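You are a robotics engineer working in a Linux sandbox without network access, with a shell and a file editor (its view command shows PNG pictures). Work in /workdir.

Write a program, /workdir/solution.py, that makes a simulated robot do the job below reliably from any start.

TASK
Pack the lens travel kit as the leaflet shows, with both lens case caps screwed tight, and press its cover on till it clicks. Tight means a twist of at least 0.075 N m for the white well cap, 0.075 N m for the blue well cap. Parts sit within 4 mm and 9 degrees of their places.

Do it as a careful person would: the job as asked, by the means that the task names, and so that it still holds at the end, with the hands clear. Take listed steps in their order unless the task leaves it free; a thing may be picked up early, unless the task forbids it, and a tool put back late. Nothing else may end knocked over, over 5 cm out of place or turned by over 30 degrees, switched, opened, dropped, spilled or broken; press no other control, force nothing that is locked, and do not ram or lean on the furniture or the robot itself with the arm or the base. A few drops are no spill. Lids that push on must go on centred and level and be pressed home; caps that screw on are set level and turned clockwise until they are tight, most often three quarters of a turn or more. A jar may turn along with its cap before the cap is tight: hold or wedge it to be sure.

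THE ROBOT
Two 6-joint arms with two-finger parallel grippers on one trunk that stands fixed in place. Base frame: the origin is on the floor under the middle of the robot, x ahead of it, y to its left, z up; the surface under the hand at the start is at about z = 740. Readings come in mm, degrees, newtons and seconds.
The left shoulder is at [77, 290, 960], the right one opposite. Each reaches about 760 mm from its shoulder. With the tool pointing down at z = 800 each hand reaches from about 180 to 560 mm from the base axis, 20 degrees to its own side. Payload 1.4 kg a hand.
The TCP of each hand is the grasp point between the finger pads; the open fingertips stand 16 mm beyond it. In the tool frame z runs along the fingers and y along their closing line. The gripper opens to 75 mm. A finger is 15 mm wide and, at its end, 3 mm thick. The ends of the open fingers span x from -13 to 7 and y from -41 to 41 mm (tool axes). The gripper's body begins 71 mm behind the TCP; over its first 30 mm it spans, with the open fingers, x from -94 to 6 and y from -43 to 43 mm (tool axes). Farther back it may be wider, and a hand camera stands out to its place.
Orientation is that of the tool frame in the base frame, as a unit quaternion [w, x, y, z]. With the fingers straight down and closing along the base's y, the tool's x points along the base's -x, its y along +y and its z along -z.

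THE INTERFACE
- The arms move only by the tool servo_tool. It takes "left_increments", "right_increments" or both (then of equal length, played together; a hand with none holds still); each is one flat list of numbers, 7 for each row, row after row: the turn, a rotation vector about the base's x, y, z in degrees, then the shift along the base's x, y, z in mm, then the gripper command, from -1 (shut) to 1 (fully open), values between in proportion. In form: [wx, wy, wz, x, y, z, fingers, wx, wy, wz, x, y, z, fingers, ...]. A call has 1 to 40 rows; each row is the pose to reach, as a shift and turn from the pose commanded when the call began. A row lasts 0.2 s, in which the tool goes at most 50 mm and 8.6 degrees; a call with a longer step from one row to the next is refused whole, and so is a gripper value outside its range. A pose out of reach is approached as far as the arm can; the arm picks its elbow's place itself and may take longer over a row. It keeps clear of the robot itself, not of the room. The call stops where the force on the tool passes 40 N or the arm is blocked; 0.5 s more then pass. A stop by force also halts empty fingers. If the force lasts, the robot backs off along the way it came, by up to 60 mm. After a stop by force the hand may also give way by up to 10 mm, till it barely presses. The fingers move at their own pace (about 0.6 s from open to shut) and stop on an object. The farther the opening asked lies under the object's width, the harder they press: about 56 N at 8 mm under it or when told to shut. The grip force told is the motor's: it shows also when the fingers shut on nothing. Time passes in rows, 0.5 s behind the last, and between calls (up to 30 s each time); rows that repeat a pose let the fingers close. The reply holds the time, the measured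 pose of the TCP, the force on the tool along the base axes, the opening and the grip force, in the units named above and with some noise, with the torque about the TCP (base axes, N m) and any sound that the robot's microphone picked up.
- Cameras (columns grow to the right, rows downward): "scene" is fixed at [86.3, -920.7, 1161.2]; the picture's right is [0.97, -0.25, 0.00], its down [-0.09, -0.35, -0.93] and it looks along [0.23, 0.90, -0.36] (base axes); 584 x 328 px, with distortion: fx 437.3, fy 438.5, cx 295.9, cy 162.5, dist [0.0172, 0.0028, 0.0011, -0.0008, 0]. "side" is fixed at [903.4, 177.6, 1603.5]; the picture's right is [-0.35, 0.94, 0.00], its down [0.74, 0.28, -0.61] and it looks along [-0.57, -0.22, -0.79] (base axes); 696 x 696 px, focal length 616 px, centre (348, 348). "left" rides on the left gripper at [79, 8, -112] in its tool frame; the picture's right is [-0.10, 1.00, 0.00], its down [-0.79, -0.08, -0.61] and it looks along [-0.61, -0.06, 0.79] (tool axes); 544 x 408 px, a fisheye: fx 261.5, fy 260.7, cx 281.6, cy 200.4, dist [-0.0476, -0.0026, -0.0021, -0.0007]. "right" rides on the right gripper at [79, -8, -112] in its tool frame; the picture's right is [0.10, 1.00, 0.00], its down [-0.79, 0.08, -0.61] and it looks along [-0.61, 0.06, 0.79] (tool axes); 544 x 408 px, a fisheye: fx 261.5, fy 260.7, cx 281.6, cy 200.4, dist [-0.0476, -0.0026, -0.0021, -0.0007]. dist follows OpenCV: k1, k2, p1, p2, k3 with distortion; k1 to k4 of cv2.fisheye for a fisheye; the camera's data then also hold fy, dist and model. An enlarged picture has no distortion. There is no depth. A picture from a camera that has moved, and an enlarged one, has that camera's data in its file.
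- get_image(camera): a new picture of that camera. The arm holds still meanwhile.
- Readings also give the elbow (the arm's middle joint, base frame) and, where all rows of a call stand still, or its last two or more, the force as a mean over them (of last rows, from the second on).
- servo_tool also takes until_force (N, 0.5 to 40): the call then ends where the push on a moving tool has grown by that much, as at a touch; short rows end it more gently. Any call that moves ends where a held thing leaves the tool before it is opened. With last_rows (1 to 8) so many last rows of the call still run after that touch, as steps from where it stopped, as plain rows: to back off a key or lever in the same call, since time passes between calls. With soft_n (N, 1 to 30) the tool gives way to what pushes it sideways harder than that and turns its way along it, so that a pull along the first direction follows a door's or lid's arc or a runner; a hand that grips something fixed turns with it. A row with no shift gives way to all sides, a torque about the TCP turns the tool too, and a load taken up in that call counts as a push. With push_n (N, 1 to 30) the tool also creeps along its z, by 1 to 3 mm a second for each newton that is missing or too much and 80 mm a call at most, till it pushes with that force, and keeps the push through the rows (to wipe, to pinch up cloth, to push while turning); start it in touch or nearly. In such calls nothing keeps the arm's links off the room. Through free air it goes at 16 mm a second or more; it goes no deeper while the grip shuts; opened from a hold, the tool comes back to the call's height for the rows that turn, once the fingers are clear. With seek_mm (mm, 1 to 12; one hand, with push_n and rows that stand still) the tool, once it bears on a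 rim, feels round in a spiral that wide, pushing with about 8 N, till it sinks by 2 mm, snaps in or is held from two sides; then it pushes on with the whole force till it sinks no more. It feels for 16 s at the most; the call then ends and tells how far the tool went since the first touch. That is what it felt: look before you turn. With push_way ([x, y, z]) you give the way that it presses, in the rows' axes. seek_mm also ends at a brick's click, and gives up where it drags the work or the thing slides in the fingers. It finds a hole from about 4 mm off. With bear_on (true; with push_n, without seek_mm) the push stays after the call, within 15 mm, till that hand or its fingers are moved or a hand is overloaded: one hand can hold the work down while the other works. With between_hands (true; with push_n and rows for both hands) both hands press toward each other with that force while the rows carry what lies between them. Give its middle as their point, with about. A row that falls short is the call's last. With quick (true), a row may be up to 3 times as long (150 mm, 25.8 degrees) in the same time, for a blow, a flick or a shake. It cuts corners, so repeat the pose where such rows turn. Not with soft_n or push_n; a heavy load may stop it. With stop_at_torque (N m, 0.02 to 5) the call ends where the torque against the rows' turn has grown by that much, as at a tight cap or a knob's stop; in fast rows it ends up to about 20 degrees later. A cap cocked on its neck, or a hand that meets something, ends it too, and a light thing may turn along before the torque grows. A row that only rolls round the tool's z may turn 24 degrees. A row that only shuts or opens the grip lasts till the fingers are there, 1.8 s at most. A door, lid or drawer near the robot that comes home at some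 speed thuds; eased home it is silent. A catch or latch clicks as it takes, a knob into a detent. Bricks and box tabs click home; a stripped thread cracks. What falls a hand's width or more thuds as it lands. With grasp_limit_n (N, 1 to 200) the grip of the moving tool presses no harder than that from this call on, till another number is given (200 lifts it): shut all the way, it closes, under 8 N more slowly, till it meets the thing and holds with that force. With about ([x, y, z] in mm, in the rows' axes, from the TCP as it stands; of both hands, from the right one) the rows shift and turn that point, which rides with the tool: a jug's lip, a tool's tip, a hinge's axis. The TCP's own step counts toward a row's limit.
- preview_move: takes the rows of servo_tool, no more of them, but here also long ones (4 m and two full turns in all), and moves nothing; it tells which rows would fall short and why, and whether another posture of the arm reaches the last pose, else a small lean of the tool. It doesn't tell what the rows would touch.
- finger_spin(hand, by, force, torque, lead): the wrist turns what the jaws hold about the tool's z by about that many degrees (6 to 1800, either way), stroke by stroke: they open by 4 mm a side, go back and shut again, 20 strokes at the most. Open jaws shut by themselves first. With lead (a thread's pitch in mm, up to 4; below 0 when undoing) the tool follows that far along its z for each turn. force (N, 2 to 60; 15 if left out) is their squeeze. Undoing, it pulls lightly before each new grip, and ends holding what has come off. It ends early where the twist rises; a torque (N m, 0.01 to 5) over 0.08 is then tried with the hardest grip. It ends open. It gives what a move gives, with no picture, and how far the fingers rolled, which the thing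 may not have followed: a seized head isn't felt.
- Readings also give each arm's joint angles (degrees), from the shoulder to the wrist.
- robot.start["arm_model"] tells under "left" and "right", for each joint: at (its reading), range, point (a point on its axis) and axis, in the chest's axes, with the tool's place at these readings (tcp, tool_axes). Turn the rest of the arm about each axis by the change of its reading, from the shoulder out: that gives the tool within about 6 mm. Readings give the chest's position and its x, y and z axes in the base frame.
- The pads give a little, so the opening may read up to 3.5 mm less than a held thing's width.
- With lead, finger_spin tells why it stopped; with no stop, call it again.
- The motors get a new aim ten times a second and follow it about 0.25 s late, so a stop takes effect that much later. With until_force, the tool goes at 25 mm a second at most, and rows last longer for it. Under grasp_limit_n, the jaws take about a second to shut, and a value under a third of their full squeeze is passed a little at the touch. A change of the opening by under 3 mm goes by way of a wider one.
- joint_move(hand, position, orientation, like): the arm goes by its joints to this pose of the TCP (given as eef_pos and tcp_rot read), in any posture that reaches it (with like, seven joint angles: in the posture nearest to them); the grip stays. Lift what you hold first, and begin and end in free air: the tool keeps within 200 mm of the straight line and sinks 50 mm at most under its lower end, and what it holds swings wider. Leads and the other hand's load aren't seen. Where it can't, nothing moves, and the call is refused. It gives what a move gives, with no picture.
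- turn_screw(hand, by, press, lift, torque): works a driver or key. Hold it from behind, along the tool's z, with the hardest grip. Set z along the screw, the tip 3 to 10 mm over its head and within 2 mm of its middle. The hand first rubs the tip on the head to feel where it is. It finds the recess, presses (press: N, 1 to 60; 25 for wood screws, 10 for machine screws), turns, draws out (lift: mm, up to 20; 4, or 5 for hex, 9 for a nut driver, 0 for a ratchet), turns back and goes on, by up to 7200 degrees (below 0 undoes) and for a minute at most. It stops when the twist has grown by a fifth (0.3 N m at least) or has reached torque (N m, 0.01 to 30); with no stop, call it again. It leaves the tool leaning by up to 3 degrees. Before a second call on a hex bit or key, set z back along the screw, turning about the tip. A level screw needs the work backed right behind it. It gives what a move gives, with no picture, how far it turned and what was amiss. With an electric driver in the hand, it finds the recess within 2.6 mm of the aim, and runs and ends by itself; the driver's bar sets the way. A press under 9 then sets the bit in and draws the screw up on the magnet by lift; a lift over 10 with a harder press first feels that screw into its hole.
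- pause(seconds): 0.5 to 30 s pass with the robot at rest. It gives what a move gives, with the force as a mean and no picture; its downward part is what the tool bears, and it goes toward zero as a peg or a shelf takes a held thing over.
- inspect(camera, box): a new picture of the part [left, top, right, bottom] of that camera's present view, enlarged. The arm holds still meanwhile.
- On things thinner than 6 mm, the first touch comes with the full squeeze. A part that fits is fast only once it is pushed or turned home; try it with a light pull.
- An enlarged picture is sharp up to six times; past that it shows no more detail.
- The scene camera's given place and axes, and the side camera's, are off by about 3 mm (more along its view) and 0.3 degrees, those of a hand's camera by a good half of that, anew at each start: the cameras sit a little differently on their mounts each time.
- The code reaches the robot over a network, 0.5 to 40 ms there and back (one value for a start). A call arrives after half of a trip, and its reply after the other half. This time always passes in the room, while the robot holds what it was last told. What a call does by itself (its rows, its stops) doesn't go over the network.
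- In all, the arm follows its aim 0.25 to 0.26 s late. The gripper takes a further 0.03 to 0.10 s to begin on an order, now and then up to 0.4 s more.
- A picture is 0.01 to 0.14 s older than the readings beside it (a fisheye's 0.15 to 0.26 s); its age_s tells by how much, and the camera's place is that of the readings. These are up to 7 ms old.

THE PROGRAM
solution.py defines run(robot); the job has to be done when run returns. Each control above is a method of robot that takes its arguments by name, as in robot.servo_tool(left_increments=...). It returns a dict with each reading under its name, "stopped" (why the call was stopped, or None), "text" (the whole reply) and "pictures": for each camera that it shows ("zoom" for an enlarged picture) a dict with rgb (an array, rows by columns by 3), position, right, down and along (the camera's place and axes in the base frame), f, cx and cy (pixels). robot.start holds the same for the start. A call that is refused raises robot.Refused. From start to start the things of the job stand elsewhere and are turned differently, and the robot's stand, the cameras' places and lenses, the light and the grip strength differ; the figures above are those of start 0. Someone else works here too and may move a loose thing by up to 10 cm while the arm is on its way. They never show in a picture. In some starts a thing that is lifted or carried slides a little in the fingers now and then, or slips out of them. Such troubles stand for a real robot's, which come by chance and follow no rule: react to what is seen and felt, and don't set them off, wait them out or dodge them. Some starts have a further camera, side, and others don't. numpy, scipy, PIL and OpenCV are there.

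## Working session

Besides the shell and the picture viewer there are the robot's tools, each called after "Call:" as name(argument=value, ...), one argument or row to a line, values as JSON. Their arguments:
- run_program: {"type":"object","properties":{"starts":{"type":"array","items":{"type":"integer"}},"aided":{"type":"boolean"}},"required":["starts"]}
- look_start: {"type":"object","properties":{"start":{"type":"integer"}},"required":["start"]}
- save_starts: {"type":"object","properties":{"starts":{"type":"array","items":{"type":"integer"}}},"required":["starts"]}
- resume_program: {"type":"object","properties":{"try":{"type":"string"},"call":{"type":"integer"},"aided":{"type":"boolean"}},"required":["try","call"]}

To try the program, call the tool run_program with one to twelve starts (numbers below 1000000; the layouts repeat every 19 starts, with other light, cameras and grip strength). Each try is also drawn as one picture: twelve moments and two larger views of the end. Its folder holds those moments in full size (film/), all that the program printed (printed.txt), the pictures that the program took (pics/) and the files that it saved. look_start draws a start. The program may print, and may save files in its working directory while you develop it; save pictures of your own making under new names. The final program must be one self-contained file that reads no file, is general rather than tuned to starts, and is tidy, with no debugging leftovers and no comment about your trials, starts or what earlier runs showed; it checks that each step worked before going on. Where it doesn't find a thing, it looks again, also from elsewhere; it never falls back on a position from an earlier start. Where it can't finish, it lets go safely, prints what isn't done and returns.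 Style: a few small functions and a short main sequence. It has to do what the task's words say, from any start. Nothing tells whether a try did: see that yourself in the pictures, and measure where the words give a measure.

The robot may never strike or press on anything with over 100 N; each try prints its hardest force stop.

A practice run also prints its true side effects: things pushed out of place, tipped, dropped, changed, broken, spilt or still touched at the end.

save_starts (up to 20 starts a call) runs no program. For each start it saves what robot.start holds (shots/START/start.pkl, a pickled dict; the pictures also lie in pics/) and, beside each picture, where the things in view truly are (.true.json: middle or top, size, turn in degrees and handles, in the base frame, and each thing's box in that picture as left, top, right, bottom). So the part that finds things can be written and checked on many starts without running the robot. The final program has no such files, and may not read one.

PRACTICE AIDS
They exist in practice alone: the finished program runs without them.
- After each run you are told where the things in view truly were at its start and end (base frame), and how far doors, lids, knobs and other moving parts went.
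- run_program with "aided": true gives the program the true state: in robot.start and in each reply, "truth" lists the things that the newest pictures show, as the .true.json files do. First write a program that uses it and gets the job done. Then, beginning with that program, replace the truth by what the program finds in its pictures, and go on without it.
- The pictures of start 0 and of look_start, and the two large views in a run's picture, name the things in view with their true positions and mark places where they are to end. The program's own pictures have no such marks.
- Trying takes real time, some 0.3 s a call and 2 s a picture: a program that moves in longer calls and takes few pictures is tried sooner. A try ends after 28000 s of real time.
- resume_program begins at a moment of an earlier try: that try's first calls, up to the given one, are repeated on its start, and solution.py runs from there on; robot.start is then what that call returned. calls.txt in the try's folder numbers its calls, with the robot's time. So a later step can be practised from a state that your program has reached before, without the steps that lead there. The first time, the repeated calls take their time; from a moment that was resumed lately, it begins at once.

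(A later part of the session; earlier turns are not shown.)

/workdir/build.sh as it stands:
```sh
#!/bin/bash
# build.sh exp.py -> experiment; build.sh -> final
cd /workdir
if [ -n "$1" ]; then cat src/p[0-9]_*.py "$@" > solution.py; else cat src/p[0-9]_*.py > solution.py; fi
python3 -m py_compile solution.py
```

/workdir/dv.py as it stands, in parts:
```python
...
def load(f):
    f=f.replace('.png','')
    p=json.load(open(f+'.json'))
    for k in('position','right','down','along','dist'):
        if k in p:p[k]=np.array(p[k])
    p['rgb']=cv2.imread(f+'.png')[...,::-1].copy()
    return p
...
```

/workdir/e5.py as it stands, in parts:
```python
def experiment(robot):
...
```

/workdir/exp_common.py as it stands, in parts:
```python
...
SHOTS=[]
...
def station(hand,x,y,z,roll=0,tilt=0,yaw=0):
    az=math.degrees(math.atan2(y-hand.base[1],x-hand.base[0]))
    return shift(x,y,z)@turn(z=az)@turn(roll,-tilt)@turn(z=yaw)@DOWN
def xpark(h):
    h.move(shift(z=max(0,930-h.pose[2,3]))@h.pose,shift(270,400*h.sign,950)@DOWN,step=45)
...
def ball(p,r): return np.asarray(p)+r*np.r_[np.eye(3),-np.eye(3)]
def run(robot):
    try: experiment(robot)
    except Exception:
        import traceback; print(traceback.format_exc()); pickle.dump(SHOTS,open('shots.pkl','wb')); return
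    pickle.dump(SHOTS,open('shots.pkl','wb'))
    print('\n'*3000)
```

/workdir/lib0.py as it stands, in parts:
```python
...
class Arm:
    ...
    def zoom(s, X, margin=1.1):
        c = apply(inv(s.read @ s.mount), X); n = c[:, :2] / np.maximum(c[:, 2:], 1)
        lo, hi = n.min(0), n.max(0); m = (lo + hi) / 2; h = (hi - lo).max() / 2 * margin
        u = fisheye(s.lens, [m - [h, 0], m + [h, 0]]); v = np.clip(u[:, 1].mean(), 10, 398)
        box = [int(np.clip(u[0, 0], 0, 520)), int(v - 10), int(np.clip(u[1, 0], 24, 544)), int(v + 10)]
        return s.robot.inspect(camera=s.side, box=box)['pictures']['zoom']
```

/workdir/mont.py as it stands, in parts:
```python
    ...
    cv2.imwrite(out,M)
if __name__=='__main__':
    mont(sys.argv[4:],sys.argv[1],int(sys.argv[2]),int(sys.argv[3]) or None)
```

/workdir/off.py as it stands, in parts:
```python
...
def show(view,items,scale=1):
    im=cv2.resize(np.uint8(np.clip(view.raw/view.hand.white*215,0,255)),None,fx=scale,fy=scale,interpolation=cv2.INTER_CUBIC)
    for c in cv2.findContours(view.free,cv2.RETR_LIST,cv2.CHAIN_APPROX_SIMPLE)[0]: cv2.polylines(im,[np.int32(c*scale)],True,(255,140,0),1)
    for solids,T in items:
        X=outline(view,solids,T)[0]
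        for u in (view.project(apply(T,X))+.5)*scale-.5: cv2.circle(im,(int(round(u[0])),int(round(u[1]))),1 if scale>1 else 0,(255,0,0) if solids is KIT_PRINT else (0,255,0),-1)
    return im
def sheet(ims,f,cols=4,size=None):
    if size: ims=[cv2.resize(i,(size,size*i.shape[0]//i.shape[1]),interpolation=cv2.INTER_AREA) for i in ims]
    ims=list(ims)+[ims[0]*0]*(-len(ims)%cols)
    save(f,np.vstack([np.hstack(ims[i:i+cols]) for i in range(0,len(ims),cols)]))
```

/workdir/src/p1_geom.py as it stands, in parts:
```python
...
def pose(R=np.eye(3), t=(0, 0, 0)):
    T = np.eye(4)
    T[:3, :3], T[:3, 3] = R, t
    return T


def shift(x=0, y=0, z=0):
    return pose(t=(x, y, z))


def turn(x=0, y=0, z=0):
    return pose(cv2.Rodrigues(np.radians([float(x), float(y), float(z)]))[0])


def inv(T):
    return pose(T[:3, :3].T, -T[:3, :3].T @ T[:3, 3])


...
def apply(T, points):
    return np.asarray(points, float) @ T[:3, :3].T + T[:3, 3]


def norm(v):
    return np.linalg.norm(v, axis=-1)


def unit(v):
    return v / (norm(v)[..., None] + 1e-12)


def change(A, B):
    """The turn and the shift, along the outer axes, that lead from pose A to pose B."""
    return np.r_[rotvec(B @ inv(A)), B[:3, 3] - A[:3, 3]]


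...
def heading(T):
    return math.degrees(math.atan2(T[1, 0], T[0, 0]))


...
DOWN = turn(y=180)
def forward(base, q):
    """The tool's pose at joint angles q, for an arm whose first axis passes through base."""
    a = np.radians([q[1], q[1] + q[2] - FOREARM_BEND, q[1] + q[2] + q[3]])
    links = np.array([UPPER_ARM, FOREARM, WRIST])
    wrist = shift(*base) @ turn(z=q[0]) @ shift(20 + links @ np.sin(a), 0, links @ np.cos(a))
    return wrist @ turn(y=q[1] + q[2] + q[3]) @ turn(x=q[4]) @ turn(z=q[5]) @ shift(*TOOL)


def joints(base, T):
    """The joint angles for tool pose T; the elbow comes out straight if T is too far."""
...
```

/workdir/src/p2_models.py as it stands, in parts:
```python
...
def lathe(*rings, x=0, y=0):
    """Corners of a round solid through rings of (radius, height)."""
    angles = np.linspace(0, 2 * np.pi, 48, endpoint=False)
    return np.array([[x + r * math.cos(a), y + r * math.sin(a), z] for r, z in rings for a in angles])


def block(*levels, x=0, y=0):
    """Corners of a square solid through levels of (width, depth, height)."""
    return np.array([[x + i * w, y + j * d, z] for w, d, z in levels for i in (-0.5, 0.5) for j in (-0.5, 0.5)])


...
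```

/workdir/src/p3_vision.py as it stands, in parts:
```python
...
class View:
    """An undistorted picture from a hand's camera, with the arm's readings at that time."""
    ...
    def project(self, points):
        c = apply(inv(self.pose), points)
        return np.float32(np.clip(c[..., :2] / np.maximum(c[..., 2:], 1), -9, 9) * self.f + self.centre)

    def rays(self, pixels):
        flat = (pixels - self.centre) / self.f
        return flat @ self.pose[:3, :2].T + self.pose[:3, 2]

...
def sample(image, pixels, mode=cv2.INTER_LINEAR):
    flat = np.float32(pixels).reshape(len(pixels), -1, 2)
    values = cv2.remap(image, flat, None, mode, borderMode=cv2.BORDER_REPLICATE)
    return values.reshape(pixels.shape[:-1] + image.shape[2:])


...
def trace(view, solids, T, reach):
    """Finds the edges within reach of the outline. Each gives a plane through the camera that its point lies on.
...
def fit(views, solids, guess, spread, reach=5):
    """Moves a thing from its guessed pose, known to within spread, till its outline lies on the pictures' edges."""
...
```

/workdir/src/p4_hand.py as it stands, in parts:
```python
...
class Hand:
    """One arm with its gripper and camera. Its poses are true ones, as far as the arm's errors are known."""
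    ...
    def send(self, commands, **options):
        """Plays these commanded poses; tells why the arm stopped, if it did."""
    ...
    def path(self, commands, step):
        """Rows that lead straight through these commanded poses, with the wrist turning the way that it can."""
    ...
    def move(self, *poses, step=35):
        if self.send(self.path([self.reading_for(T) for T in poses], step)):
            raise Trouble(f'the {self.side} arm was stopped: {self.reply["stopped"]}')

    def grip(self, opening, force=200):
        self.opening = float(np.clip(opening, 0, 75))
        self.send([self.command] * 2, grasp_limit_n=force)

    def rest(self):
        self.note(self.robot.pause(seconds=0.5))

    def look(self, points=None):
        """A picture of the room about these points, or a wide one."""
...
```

View /workdir/tmp/a.png

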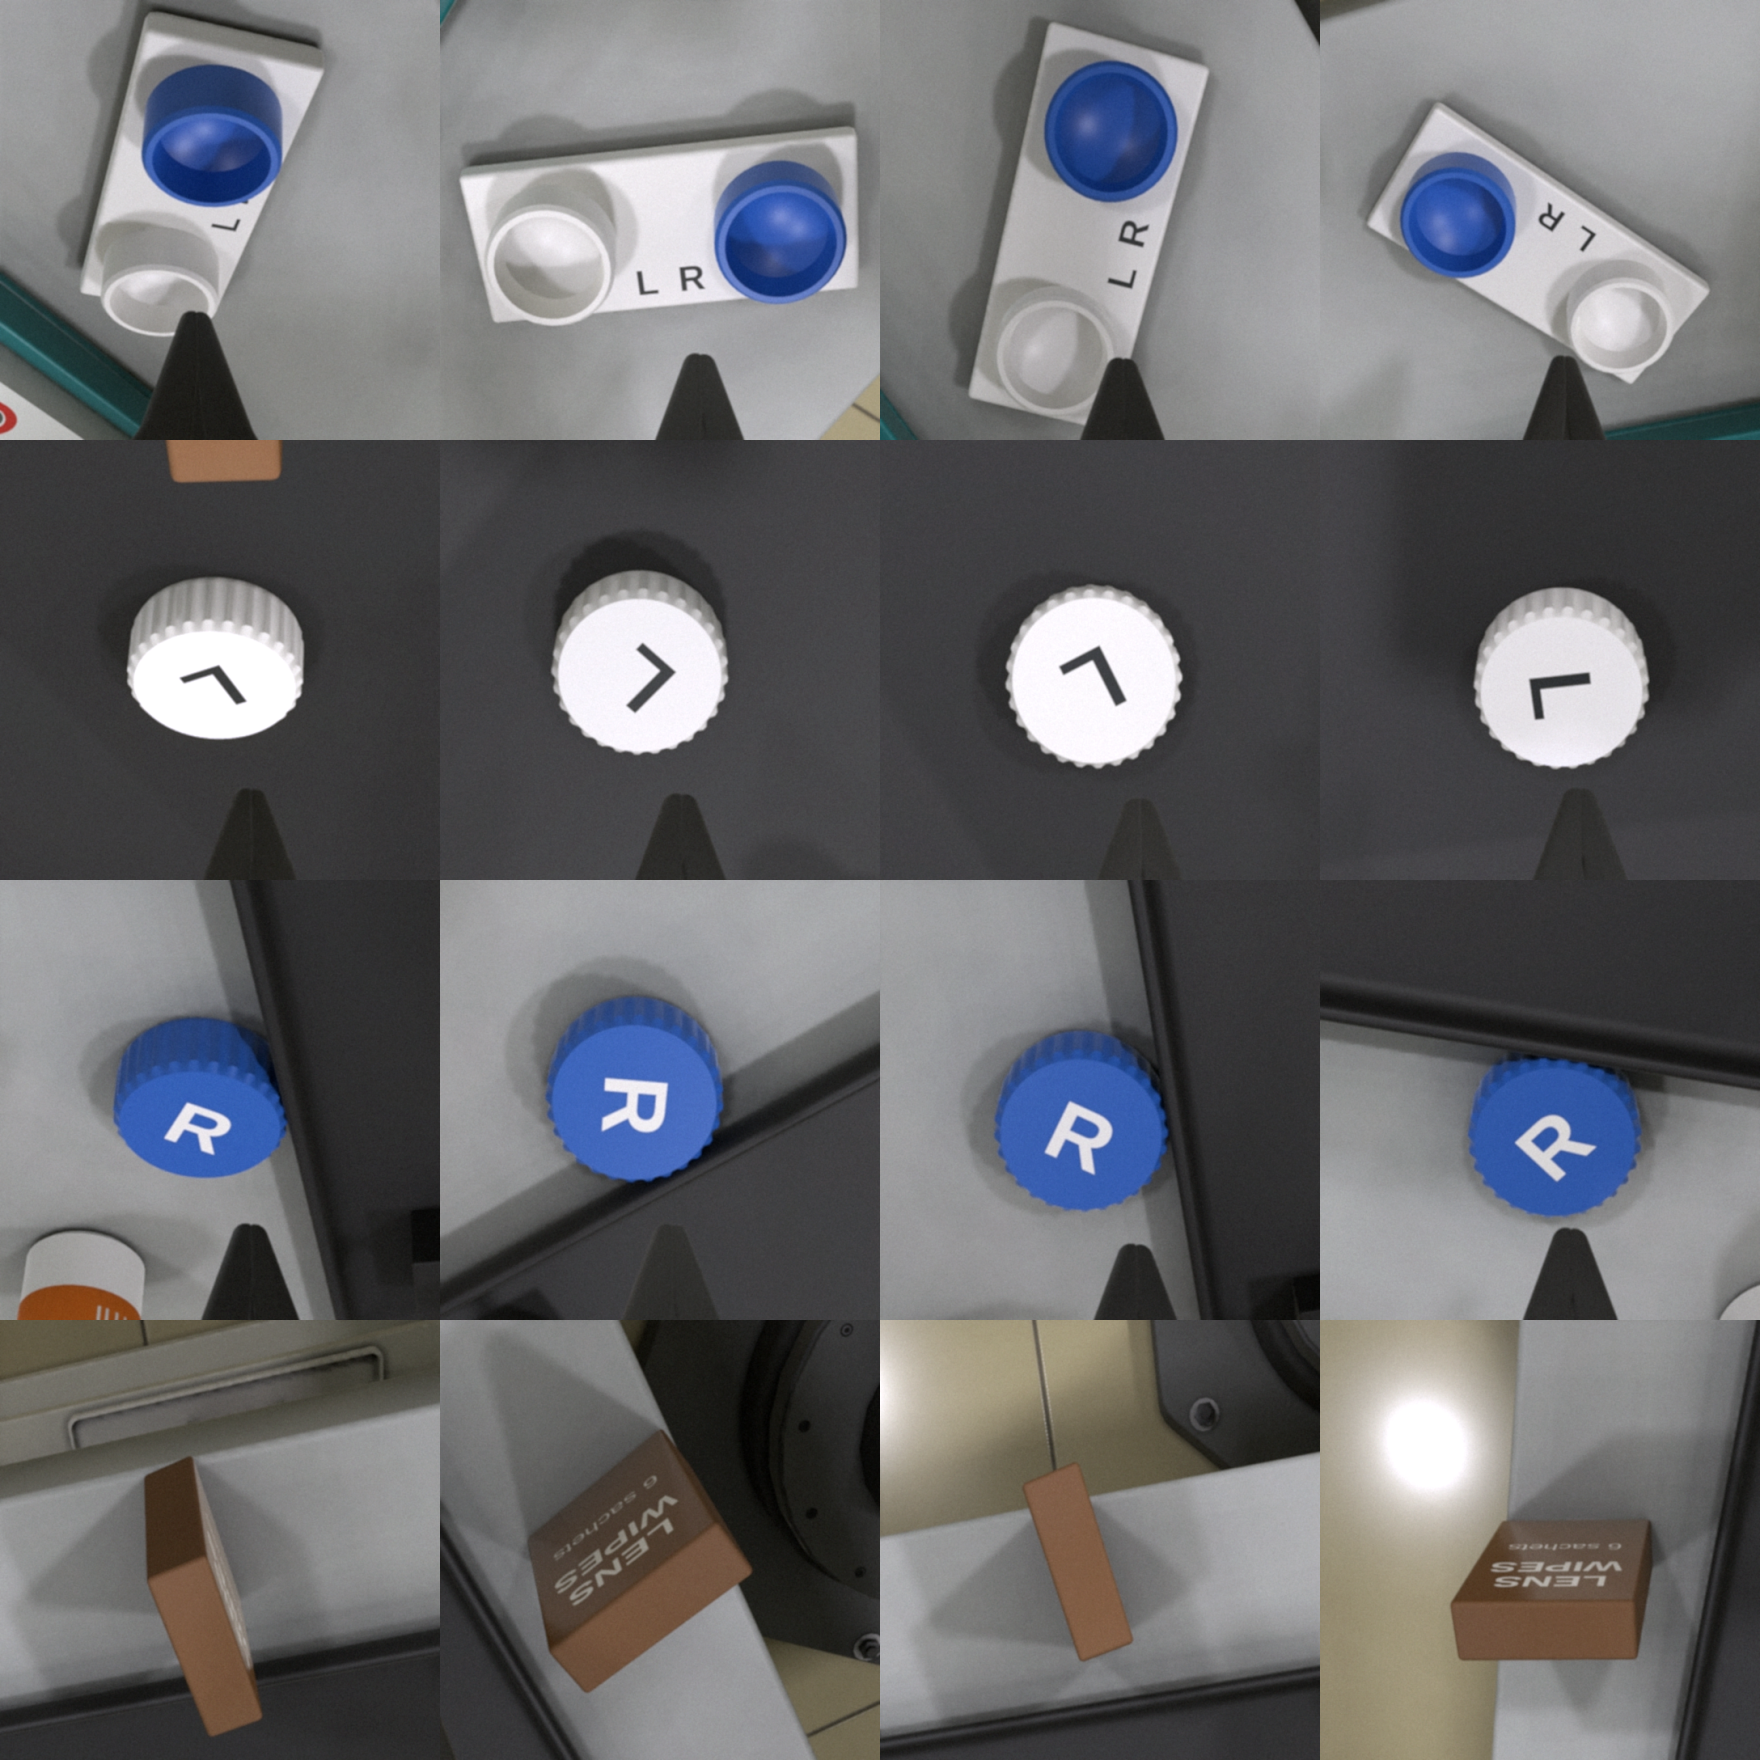

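View /workdir/tmp/b.png

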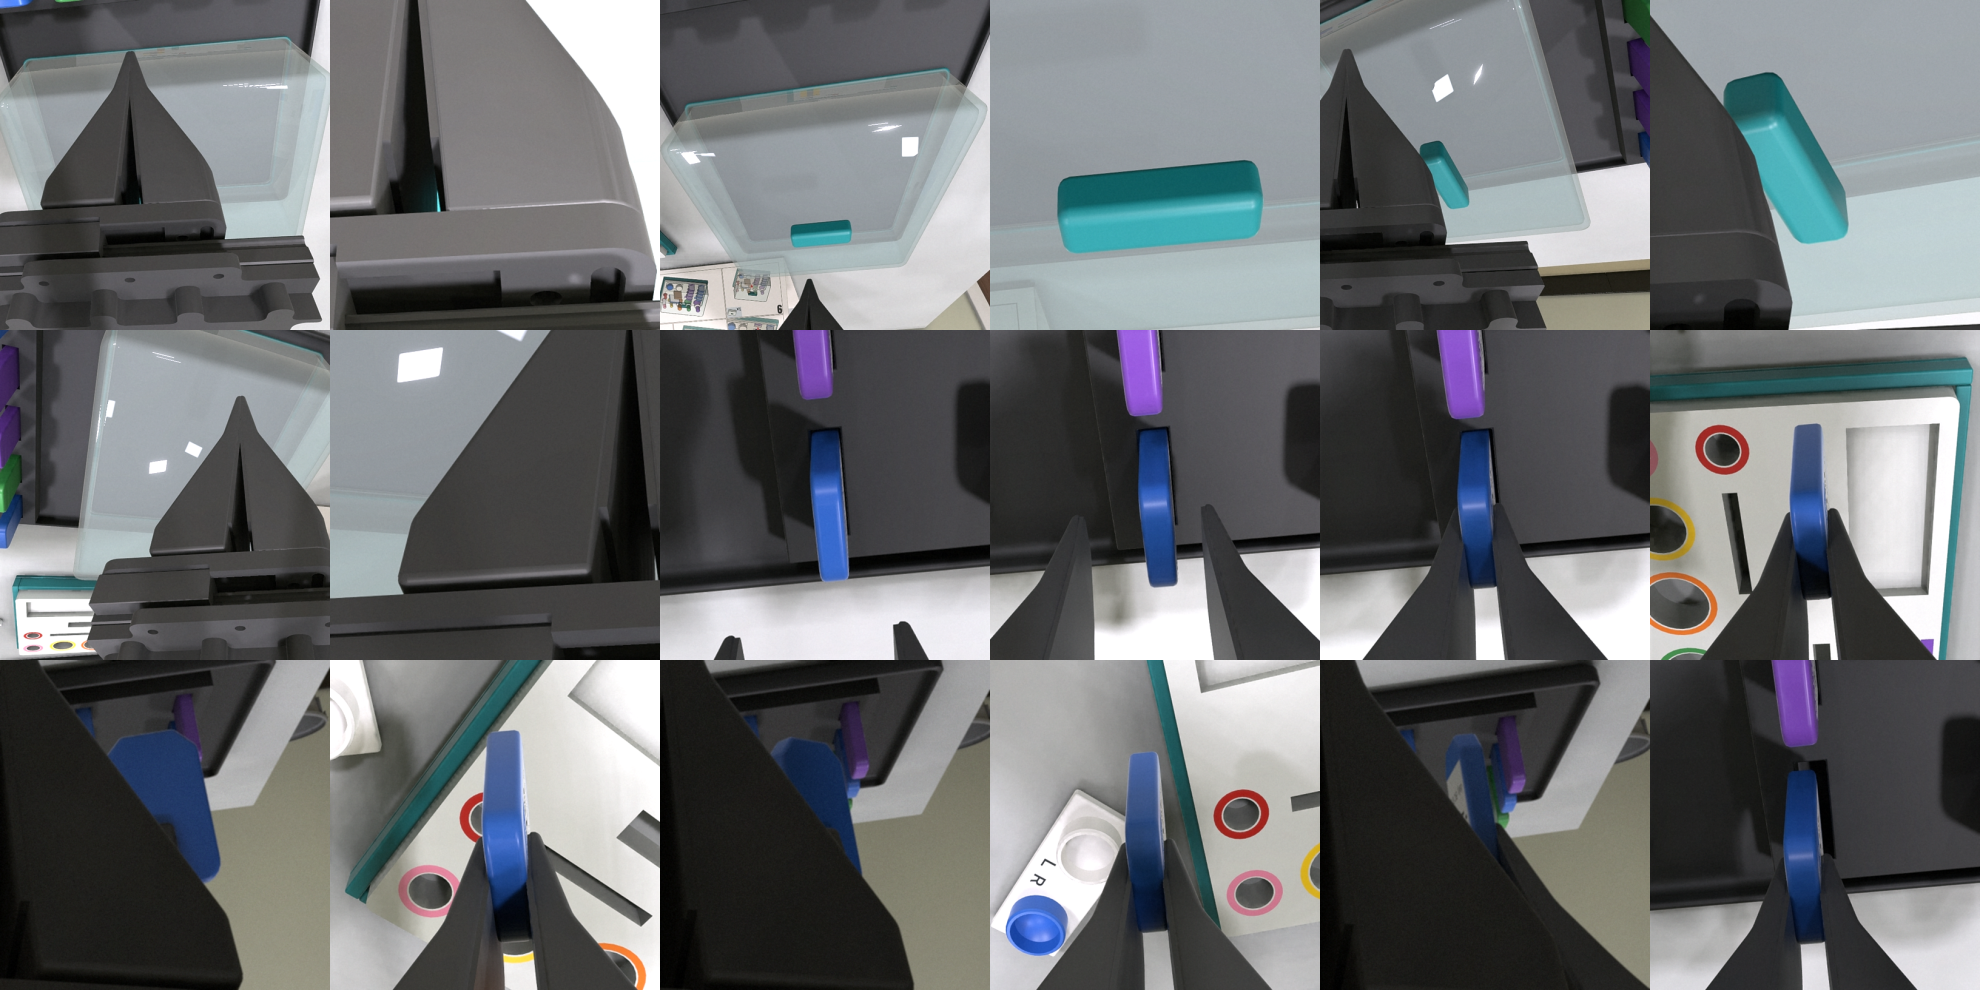

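```bash
cd /workdir
cat >> off.py <<'E'
class _H: pass
def shot_view(s):
    h=_H();h.q=None;h.play=0;h.gap=s['gap'];h.white=s['white'];h.mount=inv(s['tool'])@s['pose'];h.pose_at=lambda *a:s['tool'];h.side=s['side']
    return View(h,dict(rgb=s['raw'],f=s['f'],cx=s['centre'][0]+.5,cy=s['centre'][1]+.5))
def tri(V,U):
    A=np.zeros((3,3));b=np.zeros(3)
    for v,u in zip(V,U):
        if u is None: continue
        d=unit(v.rays(np.array(u,float)));P=np.eye(3)-np.outer(d,d);A+=P;b+=P@v.pose[:3,3]
    return np.linalg.solve(A,b)
def plan_view(v,T,w,h,s):
    x,y=np.meshgrid((np.arange(int(w*s))+.5)/s-w/2,h/2-(np.arange(int(h*s))+.5)/s)
    return np.uint8(np.clip(sample(v.raw,v.project(apply(T,np.dstack([x,y,0*x]))))/v.hand.white*215,0,255))
E
python3 - <<'E'
from off import *
S=pickle.load(open('runs/010_start0/shots.pkl','rb'));V=[shot_view(s) for s in S]
k=544/440
def T4(i0,pts): return tri(V[i0:i0+4],[None if p is None else (np.array(p)%440+.5)*k-.5 for p in pts])
b=T4(1,[(211,160),(780,247),(1111,131),(1454,223)]);w=T4(1,[(158,299),(547,264),(1055,356),(1620,327)])
print('blue',b,'white',w,norm(b-w))
c1=T4(1,[(324,67),(858,288),(1210,66),(1437,101)]);c2=T4(1,[(141,28),(857,134),(1050,23),(1366,226)]);c3=T4(1,[(80,292),(459,179),(968,396),(1634,383)])
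print(c1,c2,c3,norm(c1-c2),norm(c2-c3))
print('wcap',T4(5,[(217,684),(640,673),(1094,677),(1562,689)]),'bcap',T4(9,[(202,1124),(635,1102),(1082,1132),(1554,1140)]))
P=[T4(13,p) for p in ([(147,1580),(717,1523),(1077,1463),(1637,1660)],[(203,1556),(752,1573),(1022,1486),(1639,1603)],[(209,1738),(549,1646),(1134,1641),(1459,1660)])]
print('wipes',P,norm(P[0]-P[1]),norm(P[0]-P[2]))
print(sorted(glob.glob('runs/010_start0/pics/*zoom.png'))[42])
E
```

```text
blue [264.46 -56.85 757.56] white [299.65 -26.53 756.23] 46.47161151829234
[241.48 -54.81 745.52] [263.44 -79.78 746.29] [322.23 -27.54 746.07] 33.260069226609396 78.64286460007814
wcap [ 339.8  -292.56  754.27] bcap [ 414.53 -407.    749.74]
wipes [array([ 231.31, -306.14,  790.44]), array([ 230.59, -300.85,  789.84]), array([ 245.14, -302.31,  817.49])] 5.368771431068413 30.61549822322074
runs/010_start0/pics/144_zoom.png
```

```bash
cd /workdir && cat > t2.py <<'E'
from off import *
S=pickle.load(open('runs/010_start0/shots.pkl','rb'));V=[shot_view(s) for s in S]
def dims(views,make,p,T,spread=[.3,.3,.3,.7,.7,.7],free=None):
    p=np.array(p,float)
    T=fit(views,make(*p),T,[.1,.1,20,10,10,.3],6).pose
    for it in range(4):
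        T=fit(views,make(*p),T,[.1,.1,20,10,10,.3],2).pose
        n=len(p);N=n+6+7*len(views);A=[];b=[]
        C0=np.vstack([c for c,_ in make(*p)]);dC=[(np.vstack([c for c,_ in make(*(p+d))])-C0)/.01 for d in .01*np.eye(n)]
        for i,v in enumerate(views):
            U=fit([v],make(*p),T,spread,2).pose;r=trace(v,make(*p),U,1);r=r[r[:,8]>0]
            X,m=r[:,:3],r[:,3:6];P=apply(U,X);e=r[:,6]-(P*m).sum(1);w=1/.3/(1+(e/.3)**2)
            k=norm(X[:,None]-C0).argmin(1);J=np.zeros((len(e),N))
            for j in range(n):J[:,j]=((dC[j][k]@U[:3,:3].T)*m).sum(1)
            J[:,n+6+7*i:n+13+7*i]=np.c_[np.radians(np.cross(P-U[:3,3],m)),m,r[:,7]];A.append(J*w[:,None]);b.append(e*w)
            J=np.zeros((7,N));s=np.r_[spread,.1];J[:,n+6+7*i:n+13+7*i]=np.diag(1/s);J[:6,n:n+6]=-np.diag(1/s[:6]);A.append(J);b.append(np.r_[change(U,T),0]/s)
        J=np.zeros((6+n,N));J[:,:n+6]=np.diag(np.r_[np.ones(n)*.2,10,10,.01,.01,.01,2]);A.append(J);b.append(np.zeros(6+n))
        A=np.vstack(A);x=np.linalg.lstsq(A,np.concatenate(b))[0];p+=x[:n]
    print(p,np.sqrt(np.diag(np.linalg.inv(A.T@A)))[:n],T[:3,3],heading(T))
    F=[fit([v],make(*p),T,spread,2) for v in views];print('  ',[round(f.support,2) for f in F],[change(T,f.pose)[3:] for f in F])
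    return [show(v,[(make(*p),f.pose)]) for v,f in zip(views,F)]
if __name__=='__main__':
  I=[]
  I+=dims(V[1:5],lambda w,d,h,r,x,t:[(block((w,d,h)),'white'),(lathe((r,h),(r,t),x=-x),'none'),(lathe((r,h),(r,t),x=x),'blue')],[79,33,6,13,23,17],shift(282,-41.7,740)@turn(z=-139))[:2]
  I+=dims(V[5:9],lambda r,h:[(lathe((r,0),(r,h-1),(r-1,h)),'white')],[16,10],shift(339.8,-292.5,744))[:1]
  I+=dims(V[9:13],lambda r,h:[(lathe((r,0),(r,h-1),(r-1,h)),'blue')],[16,10],shift(414.5,-407,740))[:1]
  best=max(((fit(V[13:17],[(block((36,12,0),(36,12,56)),'brown')],shift(238,-300,740)@turn(z=a),[.1,.1,20,10,10,.3],8)) for a in range(0,180,20)),key=lambda f:f.support)
  I+=dims(V[13:17],lambda w,d,h:[(block((w,d,0),(w,d,h)),'brown')],[36,12,56],best.pose)[:2]
  vs=[V[i] for i in(19,20,21,22)]
  p=tri([V[20],V[22]],[np.array([170,215])*544/330,np.array([137,160])*544/330]);print(p)
  I+=dims(vs,lambda w,d,h,c:[(block((w,d-2*c,0),(w-2*c,d,0),(w,d-2*c,h-c),(w-2*c,d,h-c),(w-2*c,d-2*c,h)),'teal')],[56,14,14,2],shift(*p-[0,0,7])@turn(z=87))[1::2]
  sheet(I,'tmp/a.png',4,480)
E
python3 t2.py; python3 - <<'E'
from off import *
F=[f for f in sorted(glob.glob('runs/010_start0/pics/*zoom.png')) if load(f)['position'][1]<-800]
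S=pickle.load(open('runs/010_start0/shots.pkl','rb'))
g=lambda a:np.uint8(np.clip(a*2.2,0,255))
sheet([load(F[0])['rgb'],g(S[29]['raw'][80:380,130:430]),g(S[31]['raw'][80:380,130:430]),g(S[33]['raw'][80:380,100:400])],'tmp/b.png',4,450)
E
```

```text
[78.09 32.42  8.5  12.79 22.82 18.89] [0.26 0.14 0.83 0.05 0.07 0.83] [282.27 -41.53 738.9 ] -139.00481475566372
   [0.77, 0.83, 0.74, 0.78] [array([-0.66, -0.22, -0.54]), array([ 0.4 , -0.36,  0.33]), array([-0.91, -0.82,  0.54]), array([ 0.24,  0.39, -0.31])]
[16.21 10.81] [0.05 0.18] [ 340.49 -292.77  744.29] 35.63225439581927
   [1.0, 0.93, 0.91, 0.93] [array([-0.55,  0.01,  0.34]), array([ 0.01, -0.04,  0.21]), array([-1.45,  0.17, -0.18]), array([ 0.15, -0.05,  0.  ])]
[16.08 10.97] [0.05 0.19] [ 414.65 -407.25  739.55] -21.62057923861053
   [0.86, 0.96, 0.89, 0.72] [array([-0.24,  0.46,  0.41]), array([-0.21, -0.52,  0.1 ]), array([ 0.19, -0.01, -0.27]), array([-0.09, -0.05, -0.2 ])]
[35.43 11.77 56.93] [0.13 0.08 0.43] [ 239.5  -301.54  740.33] -169.11346399373264
   [0.68, 0.78, 0.72, 0.85] [array([-0.19,  0.06,  0.  ]), array([-1.13, -0.04,  0.09]), array([-0.04,  0.2 ,  0.2 ]), array([ 0.19, -0.2 , -0.22])]
[491.98 293.37 823.7 ]
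[54.94 14.94 15.72  2.26] [0.2  0.13 0.15 0.13] [490.81 293.49 817.13] 87.47656607186465
   [1.0, 0.99, 1.0, 1.0] [array([0.25, 0.13, 0.  ]), array([-0.05,  0.02,  0.09]), array([ 0.05, -0.49, -0.54]), array([ 0.07, -0.64, -0.54])]Traceback (most recent call last):
  File "<stdin>", line 5, in <module>
  File "/workdir/off.py", line 26, in sheet
    save(f,np.vstack([np.hstack(ims[i:i+cols]) for i in range(0,len(ims),cols)]))
                      ~~~~~~~~~^^^^^^^^^^^^^^^
    return _nx.concatenate(arrs, 1, dtype=dtype, casting=casting)
           ~~~~~~~~~~~~~~~^^^^^^^^^^^^^^^^^^^^^^^^^^^^^^^^^^^^^^^
ValueError: all the input array dimensions except for the concatenation axis must match exactly, but along dimension 0, the array at index 0 has size 251 and the array at index 1 has size 450
```

View /workdir/tmp/a.png

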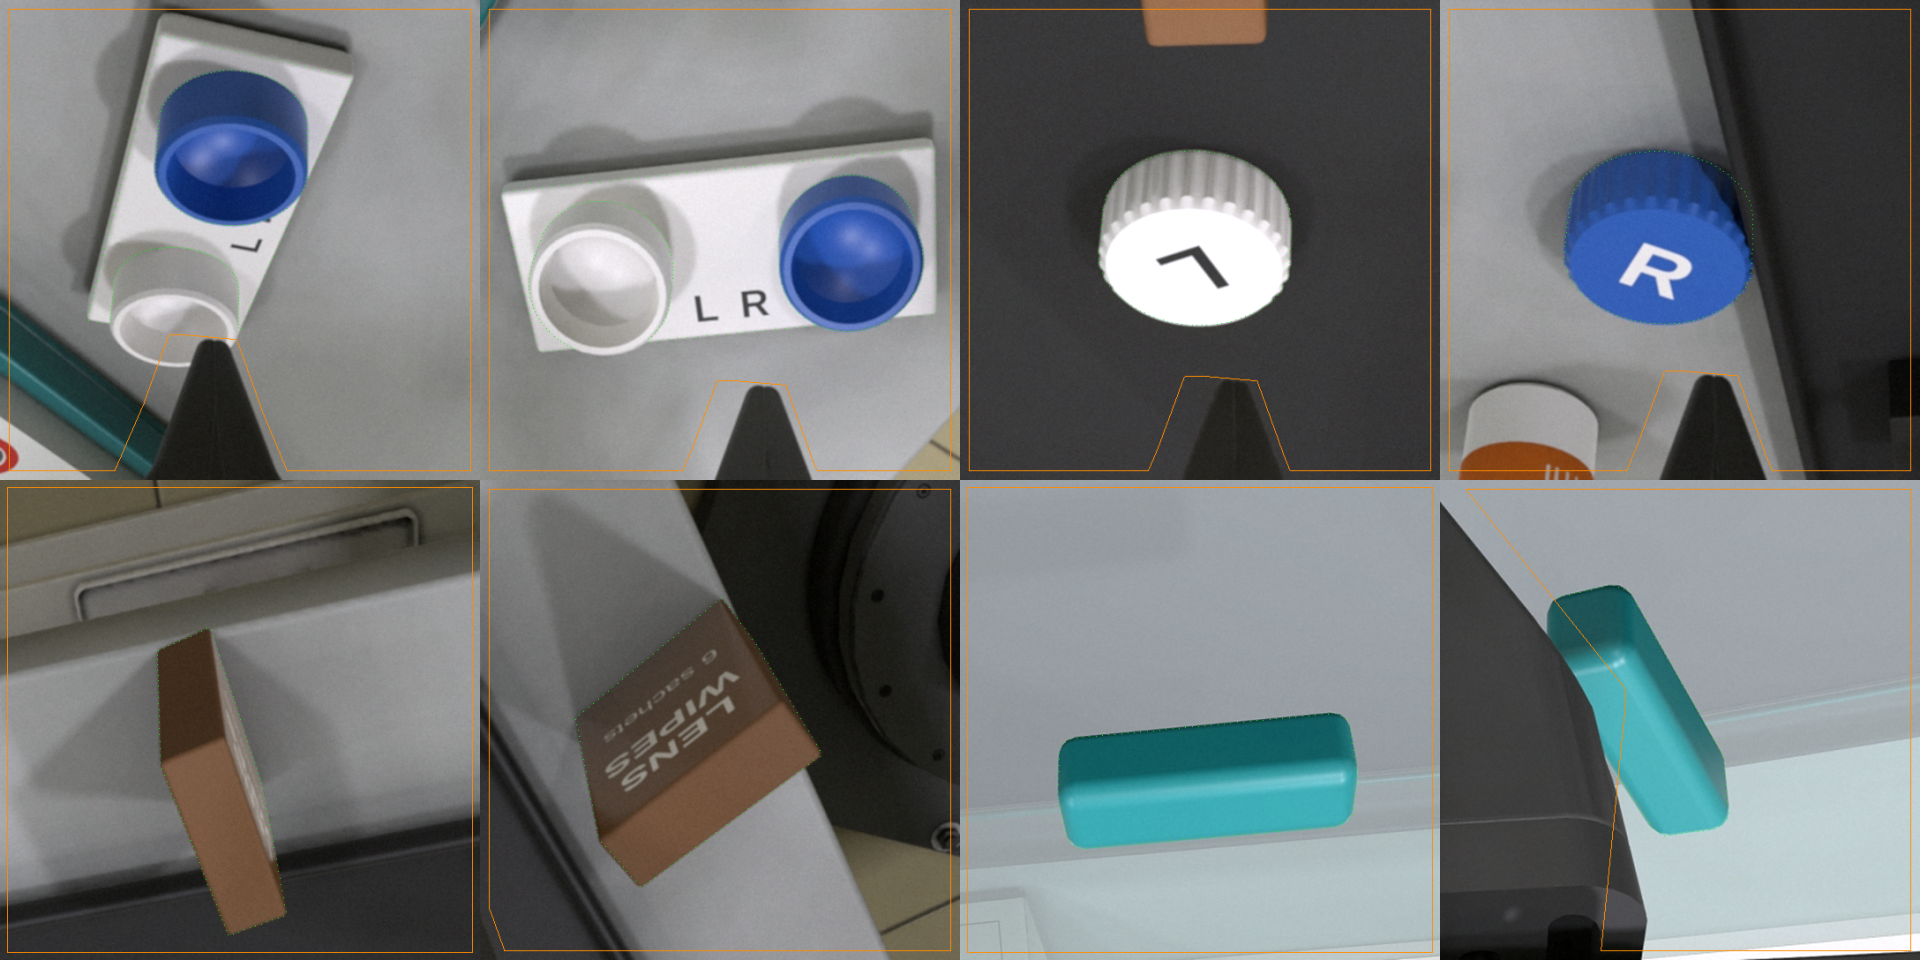

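View /workdir/tmp/b.png

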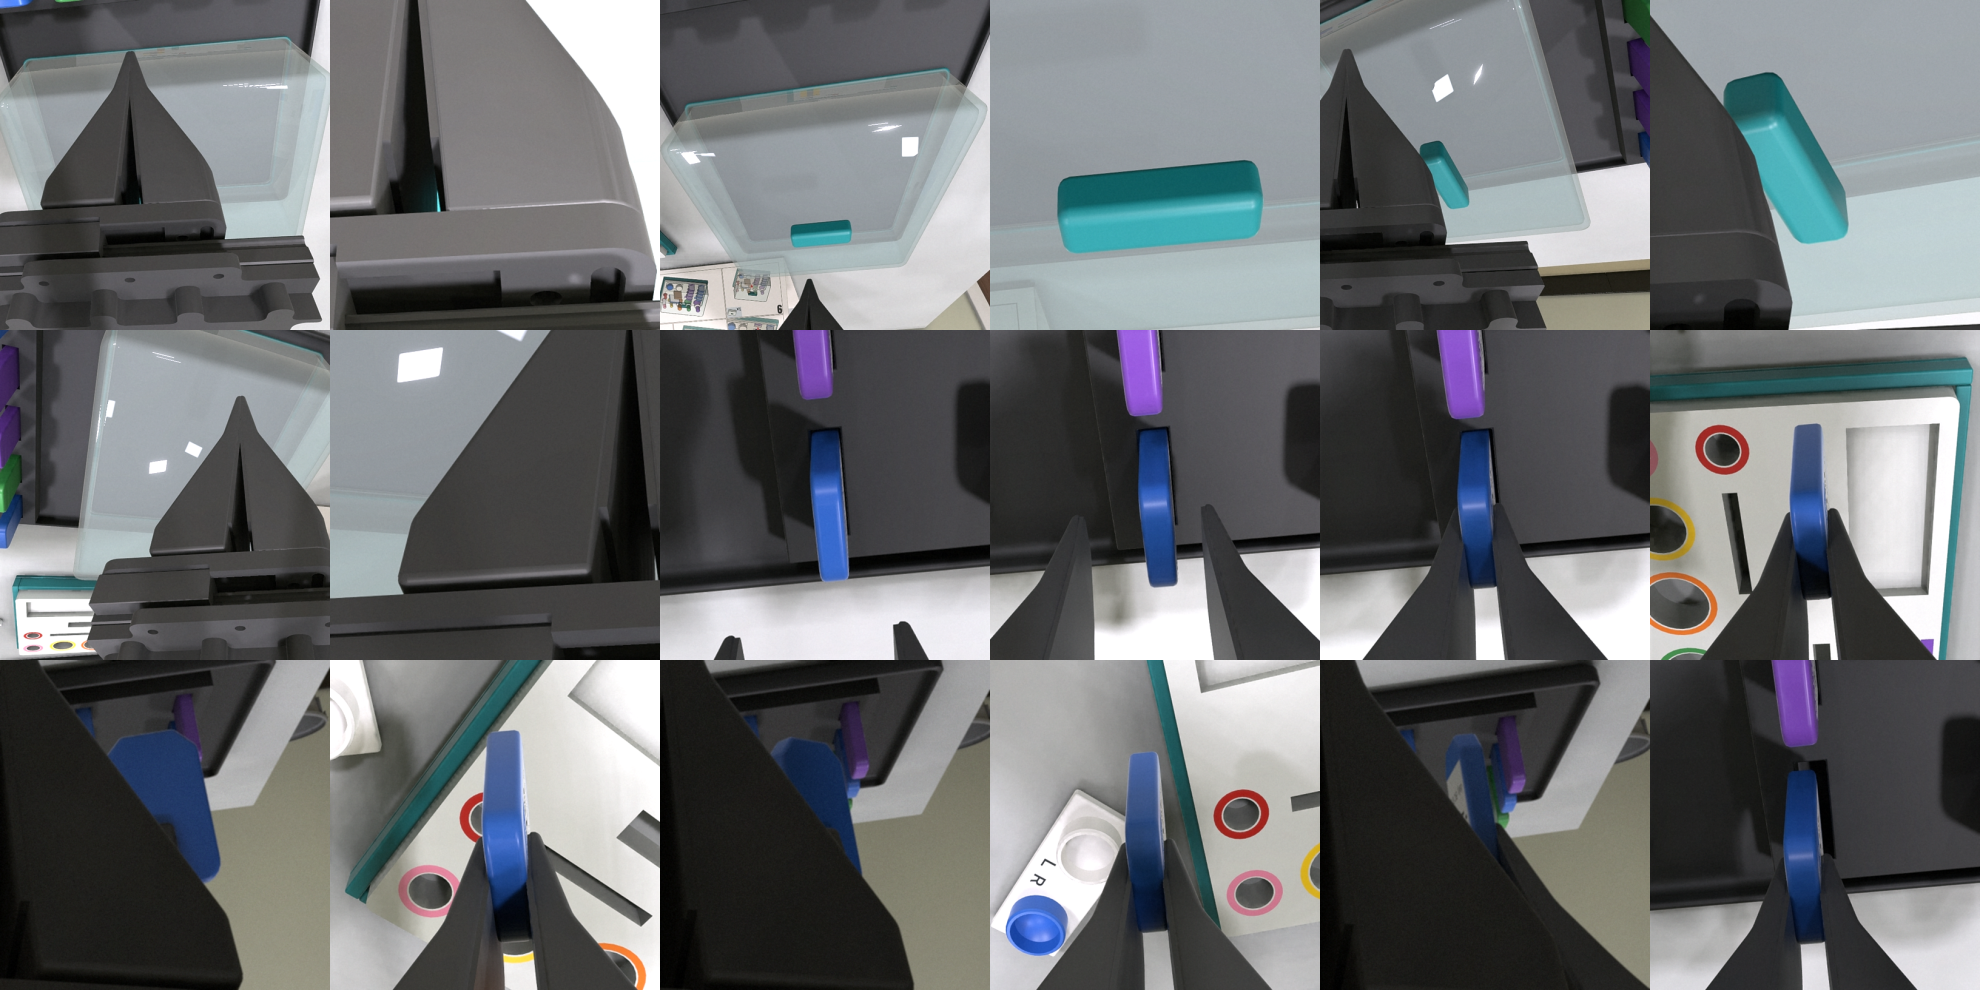

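```bash
cd /workdir
python3 - <<'E'
from off import *
F=[f for f in sorted(glob.glob('runs/010_start0/pics/*zoom.png')) if load(f)['position'][1]<-800]
S=pickle.load(open('runs/010_start0/shots.pkl','rb'))
g=lambda a:np.uint8(np.clip(a*2.2,0,255))
r=load(F[0])['rgb'];h=r.shape[0];w=r.shape[1]
sheet([g(r[:,(w-h)//2:(w-h)//2+h]*.7),g(S[29]['raw'][80:380,130:430]),g(S[31]['raw'][80:380,130:430]),g(S[33]['raw'][80:380,100:400])],'tmp/b.png',4,400)
E
```

```text
(no output)
```

View /workdir/tmp/b.png

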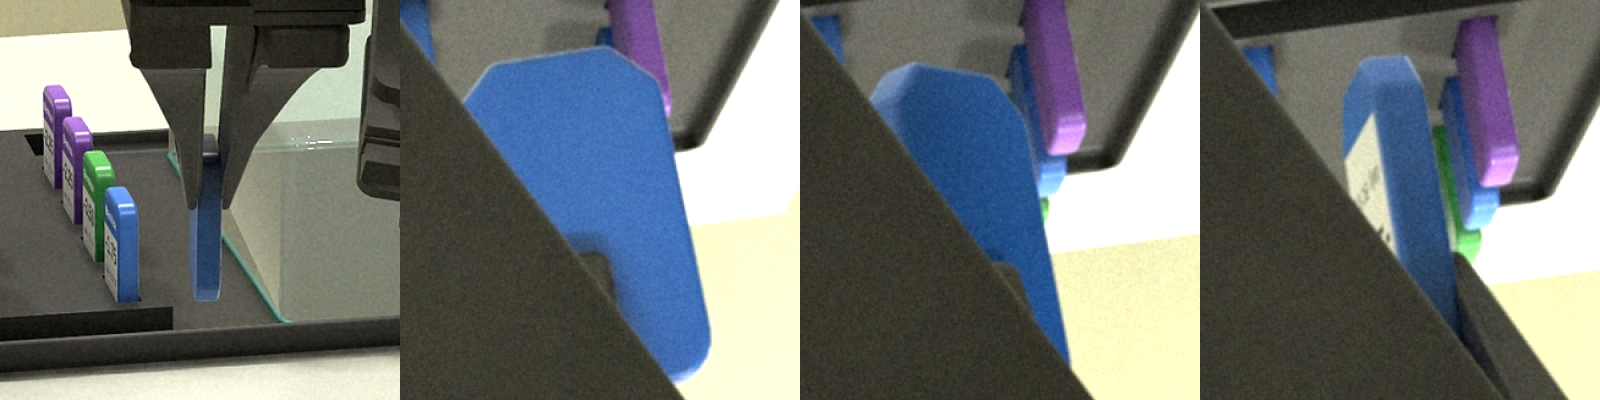

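```bash
cd /workdir && cat >> off.py <<'E'
def scatter(x,y,r,size=400,ry=None,txt=''):
    ry=ry or r;im=np.full((size,size,3),255,np.uint8)
    for t in np.linspace(0,size-1,9).astype(int): im[t]=225;im[:,t]=225
    im[size//2]=150;im[:,size//2]=150
    for a,b in zip(x,y): cv2.circle(im,(int((a/r+1)*size/2),int((1-b/ry)*size/2)),2,(200,0,0),-1)
    cv2.putText(im,'%s +-%g,%g'%(txt,r,ry),(4,14),0,.5,(0,0,0));return im
def read_pose(r, side):
    w, x, y, z = r[side + '_tcp_rot']
    return pose(Rotation.from_quat([x, y, z, w]).as_matrix(), r[side + '_eef_pos'])
E
python3 - <<'E'
from off import *
L=pickle.load(open('runs/006_start0/log.pkl','rb'));b=np.array([60,-300,960.])
C=np.array([joints(b,T) for _,T,_,r in L]);Q=np.array([joints(b,read_pose(r,'right')) for _,T,_,r in L])
x=C[1:]-Q[:-1];y=Q[1:]-Q[:-1]
sheet([scatter(x[:,j],y[:,j],2 if j in(1,2,3) else 1,txt='j%d'%(j+1)) for j in (0,1,2,3,5)],'tmp/a.png',5,360)
E
```

```text
(no output)
```

View /workdir/tmp/a.png

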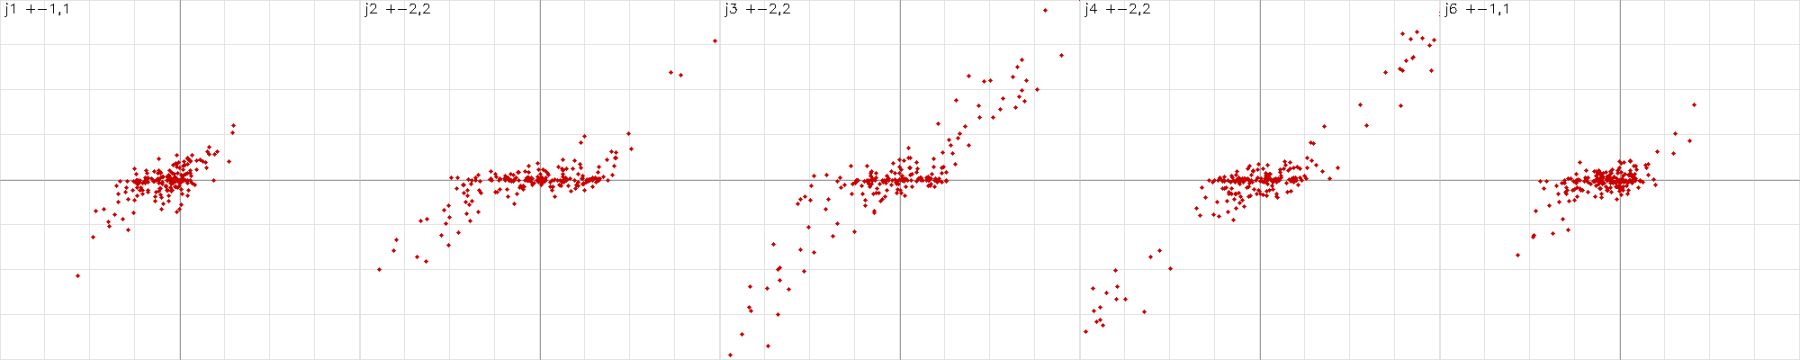

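```bash
cd /workdir && python3 - <<'E'
s=open('exp_common.py').read()
i=s.index('def run(robot)')
s=s[:i]+'''class Rec:
    def __init__(s,robot): s.r=robot; s.start=robot.start; s.Refused=robot.Refused; s.log=[]; s.tag=None
    def __getattr__(s,name):
        def call(**k):
            r=getattr(s.r,name)(**k)
            s.log.append((name,k,{a:({c:{d:e for d,e in p.items() if d!='rgb'} for c,p in b.items()} if a=='pictures' else b) for a,b in r.items()},s.tag))
            extra=[l for l in r['text'].split('\\n') if not l.startswith(('time','left_','right_','chest'))]
            if extra and name not in('inspect','get_image'): print('   TEXT',len(s.log),name,extra)
            return r
        return call
def run(robot):
    robot=Rec(robot)
    try: experiment(robot); print('\\n'*3000)
    except Exception:
        import traceback; print(traceback.format_exc())
    pickle.dump(SHOTS,open('shots.pkl','wb')); pickle.dump(robot.log,open('log.pkl','wb'))
'''
open('exp_common.py','w').write(s)
E
cat > e6.py <<'E'
def experiment(robot):
    L,R=H=[Hand(robot,s) for s in('left','right')]
    for h in H: xpark(h)
    st=lambda t:print(t,robot.log[-1][2]['time'],[robot.log[-1][2][k] for k in('left_finger_gap','left_grasp_force','right_finger_gap','right_grasp_force')])
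    L.grip(0,10);st('L10');L.rest();st('rest');L.grip(20,10);st('open');L.grip(0,10);st('L10');L.grip(20,10)
    L.opening=0;L.send([shift(z=1)@L.command]*3,grasp_limit_n=10);st('L10 moving');L.rest();st('rest')
    R.opening=0;R.send([R.command]*3);st('R none');R.rest();st('rest');R.grip(20,25);R.grip(0,25);st('R25');R.rest();st('rest')
    L.grip(20);L.grip(0);st('L200');R.rest();st('rest')
    h=R
    def rec(tag):
        h.look([h.pose[:3,3]]);SHOTS.append((tag,joints(h.base,h.command),h.q.copy(),joints(h.base,h.reading)))
    def jm(tag,*dqs):
        q=joints(h.base,h.command);h.send([forward(h.base,q+np.array(d)) for d in dqs]);h.send([h.command]);rec(tag)
    h.move(shift(430,-80,900)@DOWN);h.move(shift(430,-80,860)@DOWN,step=10);h.rest();rec('s')
    for d in [1]*10+[-1]*18+[1]*12: jm('stair',d*np.array([.06,.15,.15,.15,.15,.1]))
    rng=np.random.default_rng(0)
    band=np.array([.2,.8,.6,.55,.5,.25])
    for i in range(10):
        d=rng.normal(size=6)*.3
        jm('dither',*[d+band*a*(-1)**k for k,a in enumerate([2.2,2,1.8,1.6,1.4,1.2,1,.8,.5,0])])
    for i in range(10):
        d=rng.normal(size=6)*.3
        jm('runup',*[d-band*a for a in [4,4,3.5,3,2.5,2,1.5,1,.5,0]])
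    for i in range(10):
        d=rng.normal(size=6)*.3
        jm('jump',*[d-band*a for a in [4,4,2,0]])
    for i in range(3):
        for k in range(3): jm('j2',[0,.25,0,0,0,0],[0,.5,0,0,0,0])
        jm('j2up',[0,-1.5,0,0,0,0],[0,-3,0,0,0,0]);jm('j2',[0,1.5,0,0,0,0])
    # touch the table with until_force, then see where the command lies
    h.move(shift(300,-120,860)@DOWN,shift(300,-120,775)@DOWN)
    c=h.command
    print('stop',h.send(h.path([shift(z=-50)@c],4),until_force=6),change(c,h.reading),h.reply['right_force']);h.rest();print(change(c,h.reading),h.reply['right_mean force'])
    h.move(shift(300,-120,860)@DOWN);print('up',change(h.command,h.reading));h.move(shift(300,-120,775)@DOWN);print('dn',change(h.command,h.reading))
    c=h.command
    for k in range(8):
        h.send(h.path([shift(z=-8)@h.command],3)+[shift(z=-8)@h.command]*2);print('press',change(h.command,h.reading),h.reply['right_mean force'],h.reply['stopped'])
        if h.reply['stopped']: break
    h.move(shift(300,-120,860)@DOWN);print('up',change(h.command,h.reading))
    o=R;T=shift(330,110*o.sign,850)@turn(z=-90*o.sign)@turn(y=-35)@DOWN;print(joints(o.base,T))
    o.move(station(o,330,150*o.sign,850,0,0,0),T);print(change(h.command,h.reading))
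    L.move(shift(340,20,870)@DOWN);print(change(L.command,L.reading));xpark(R);print(change(h.command,h.reading))
E
./build.sh exp_common.py e6.py
```

```text
(no output)
```

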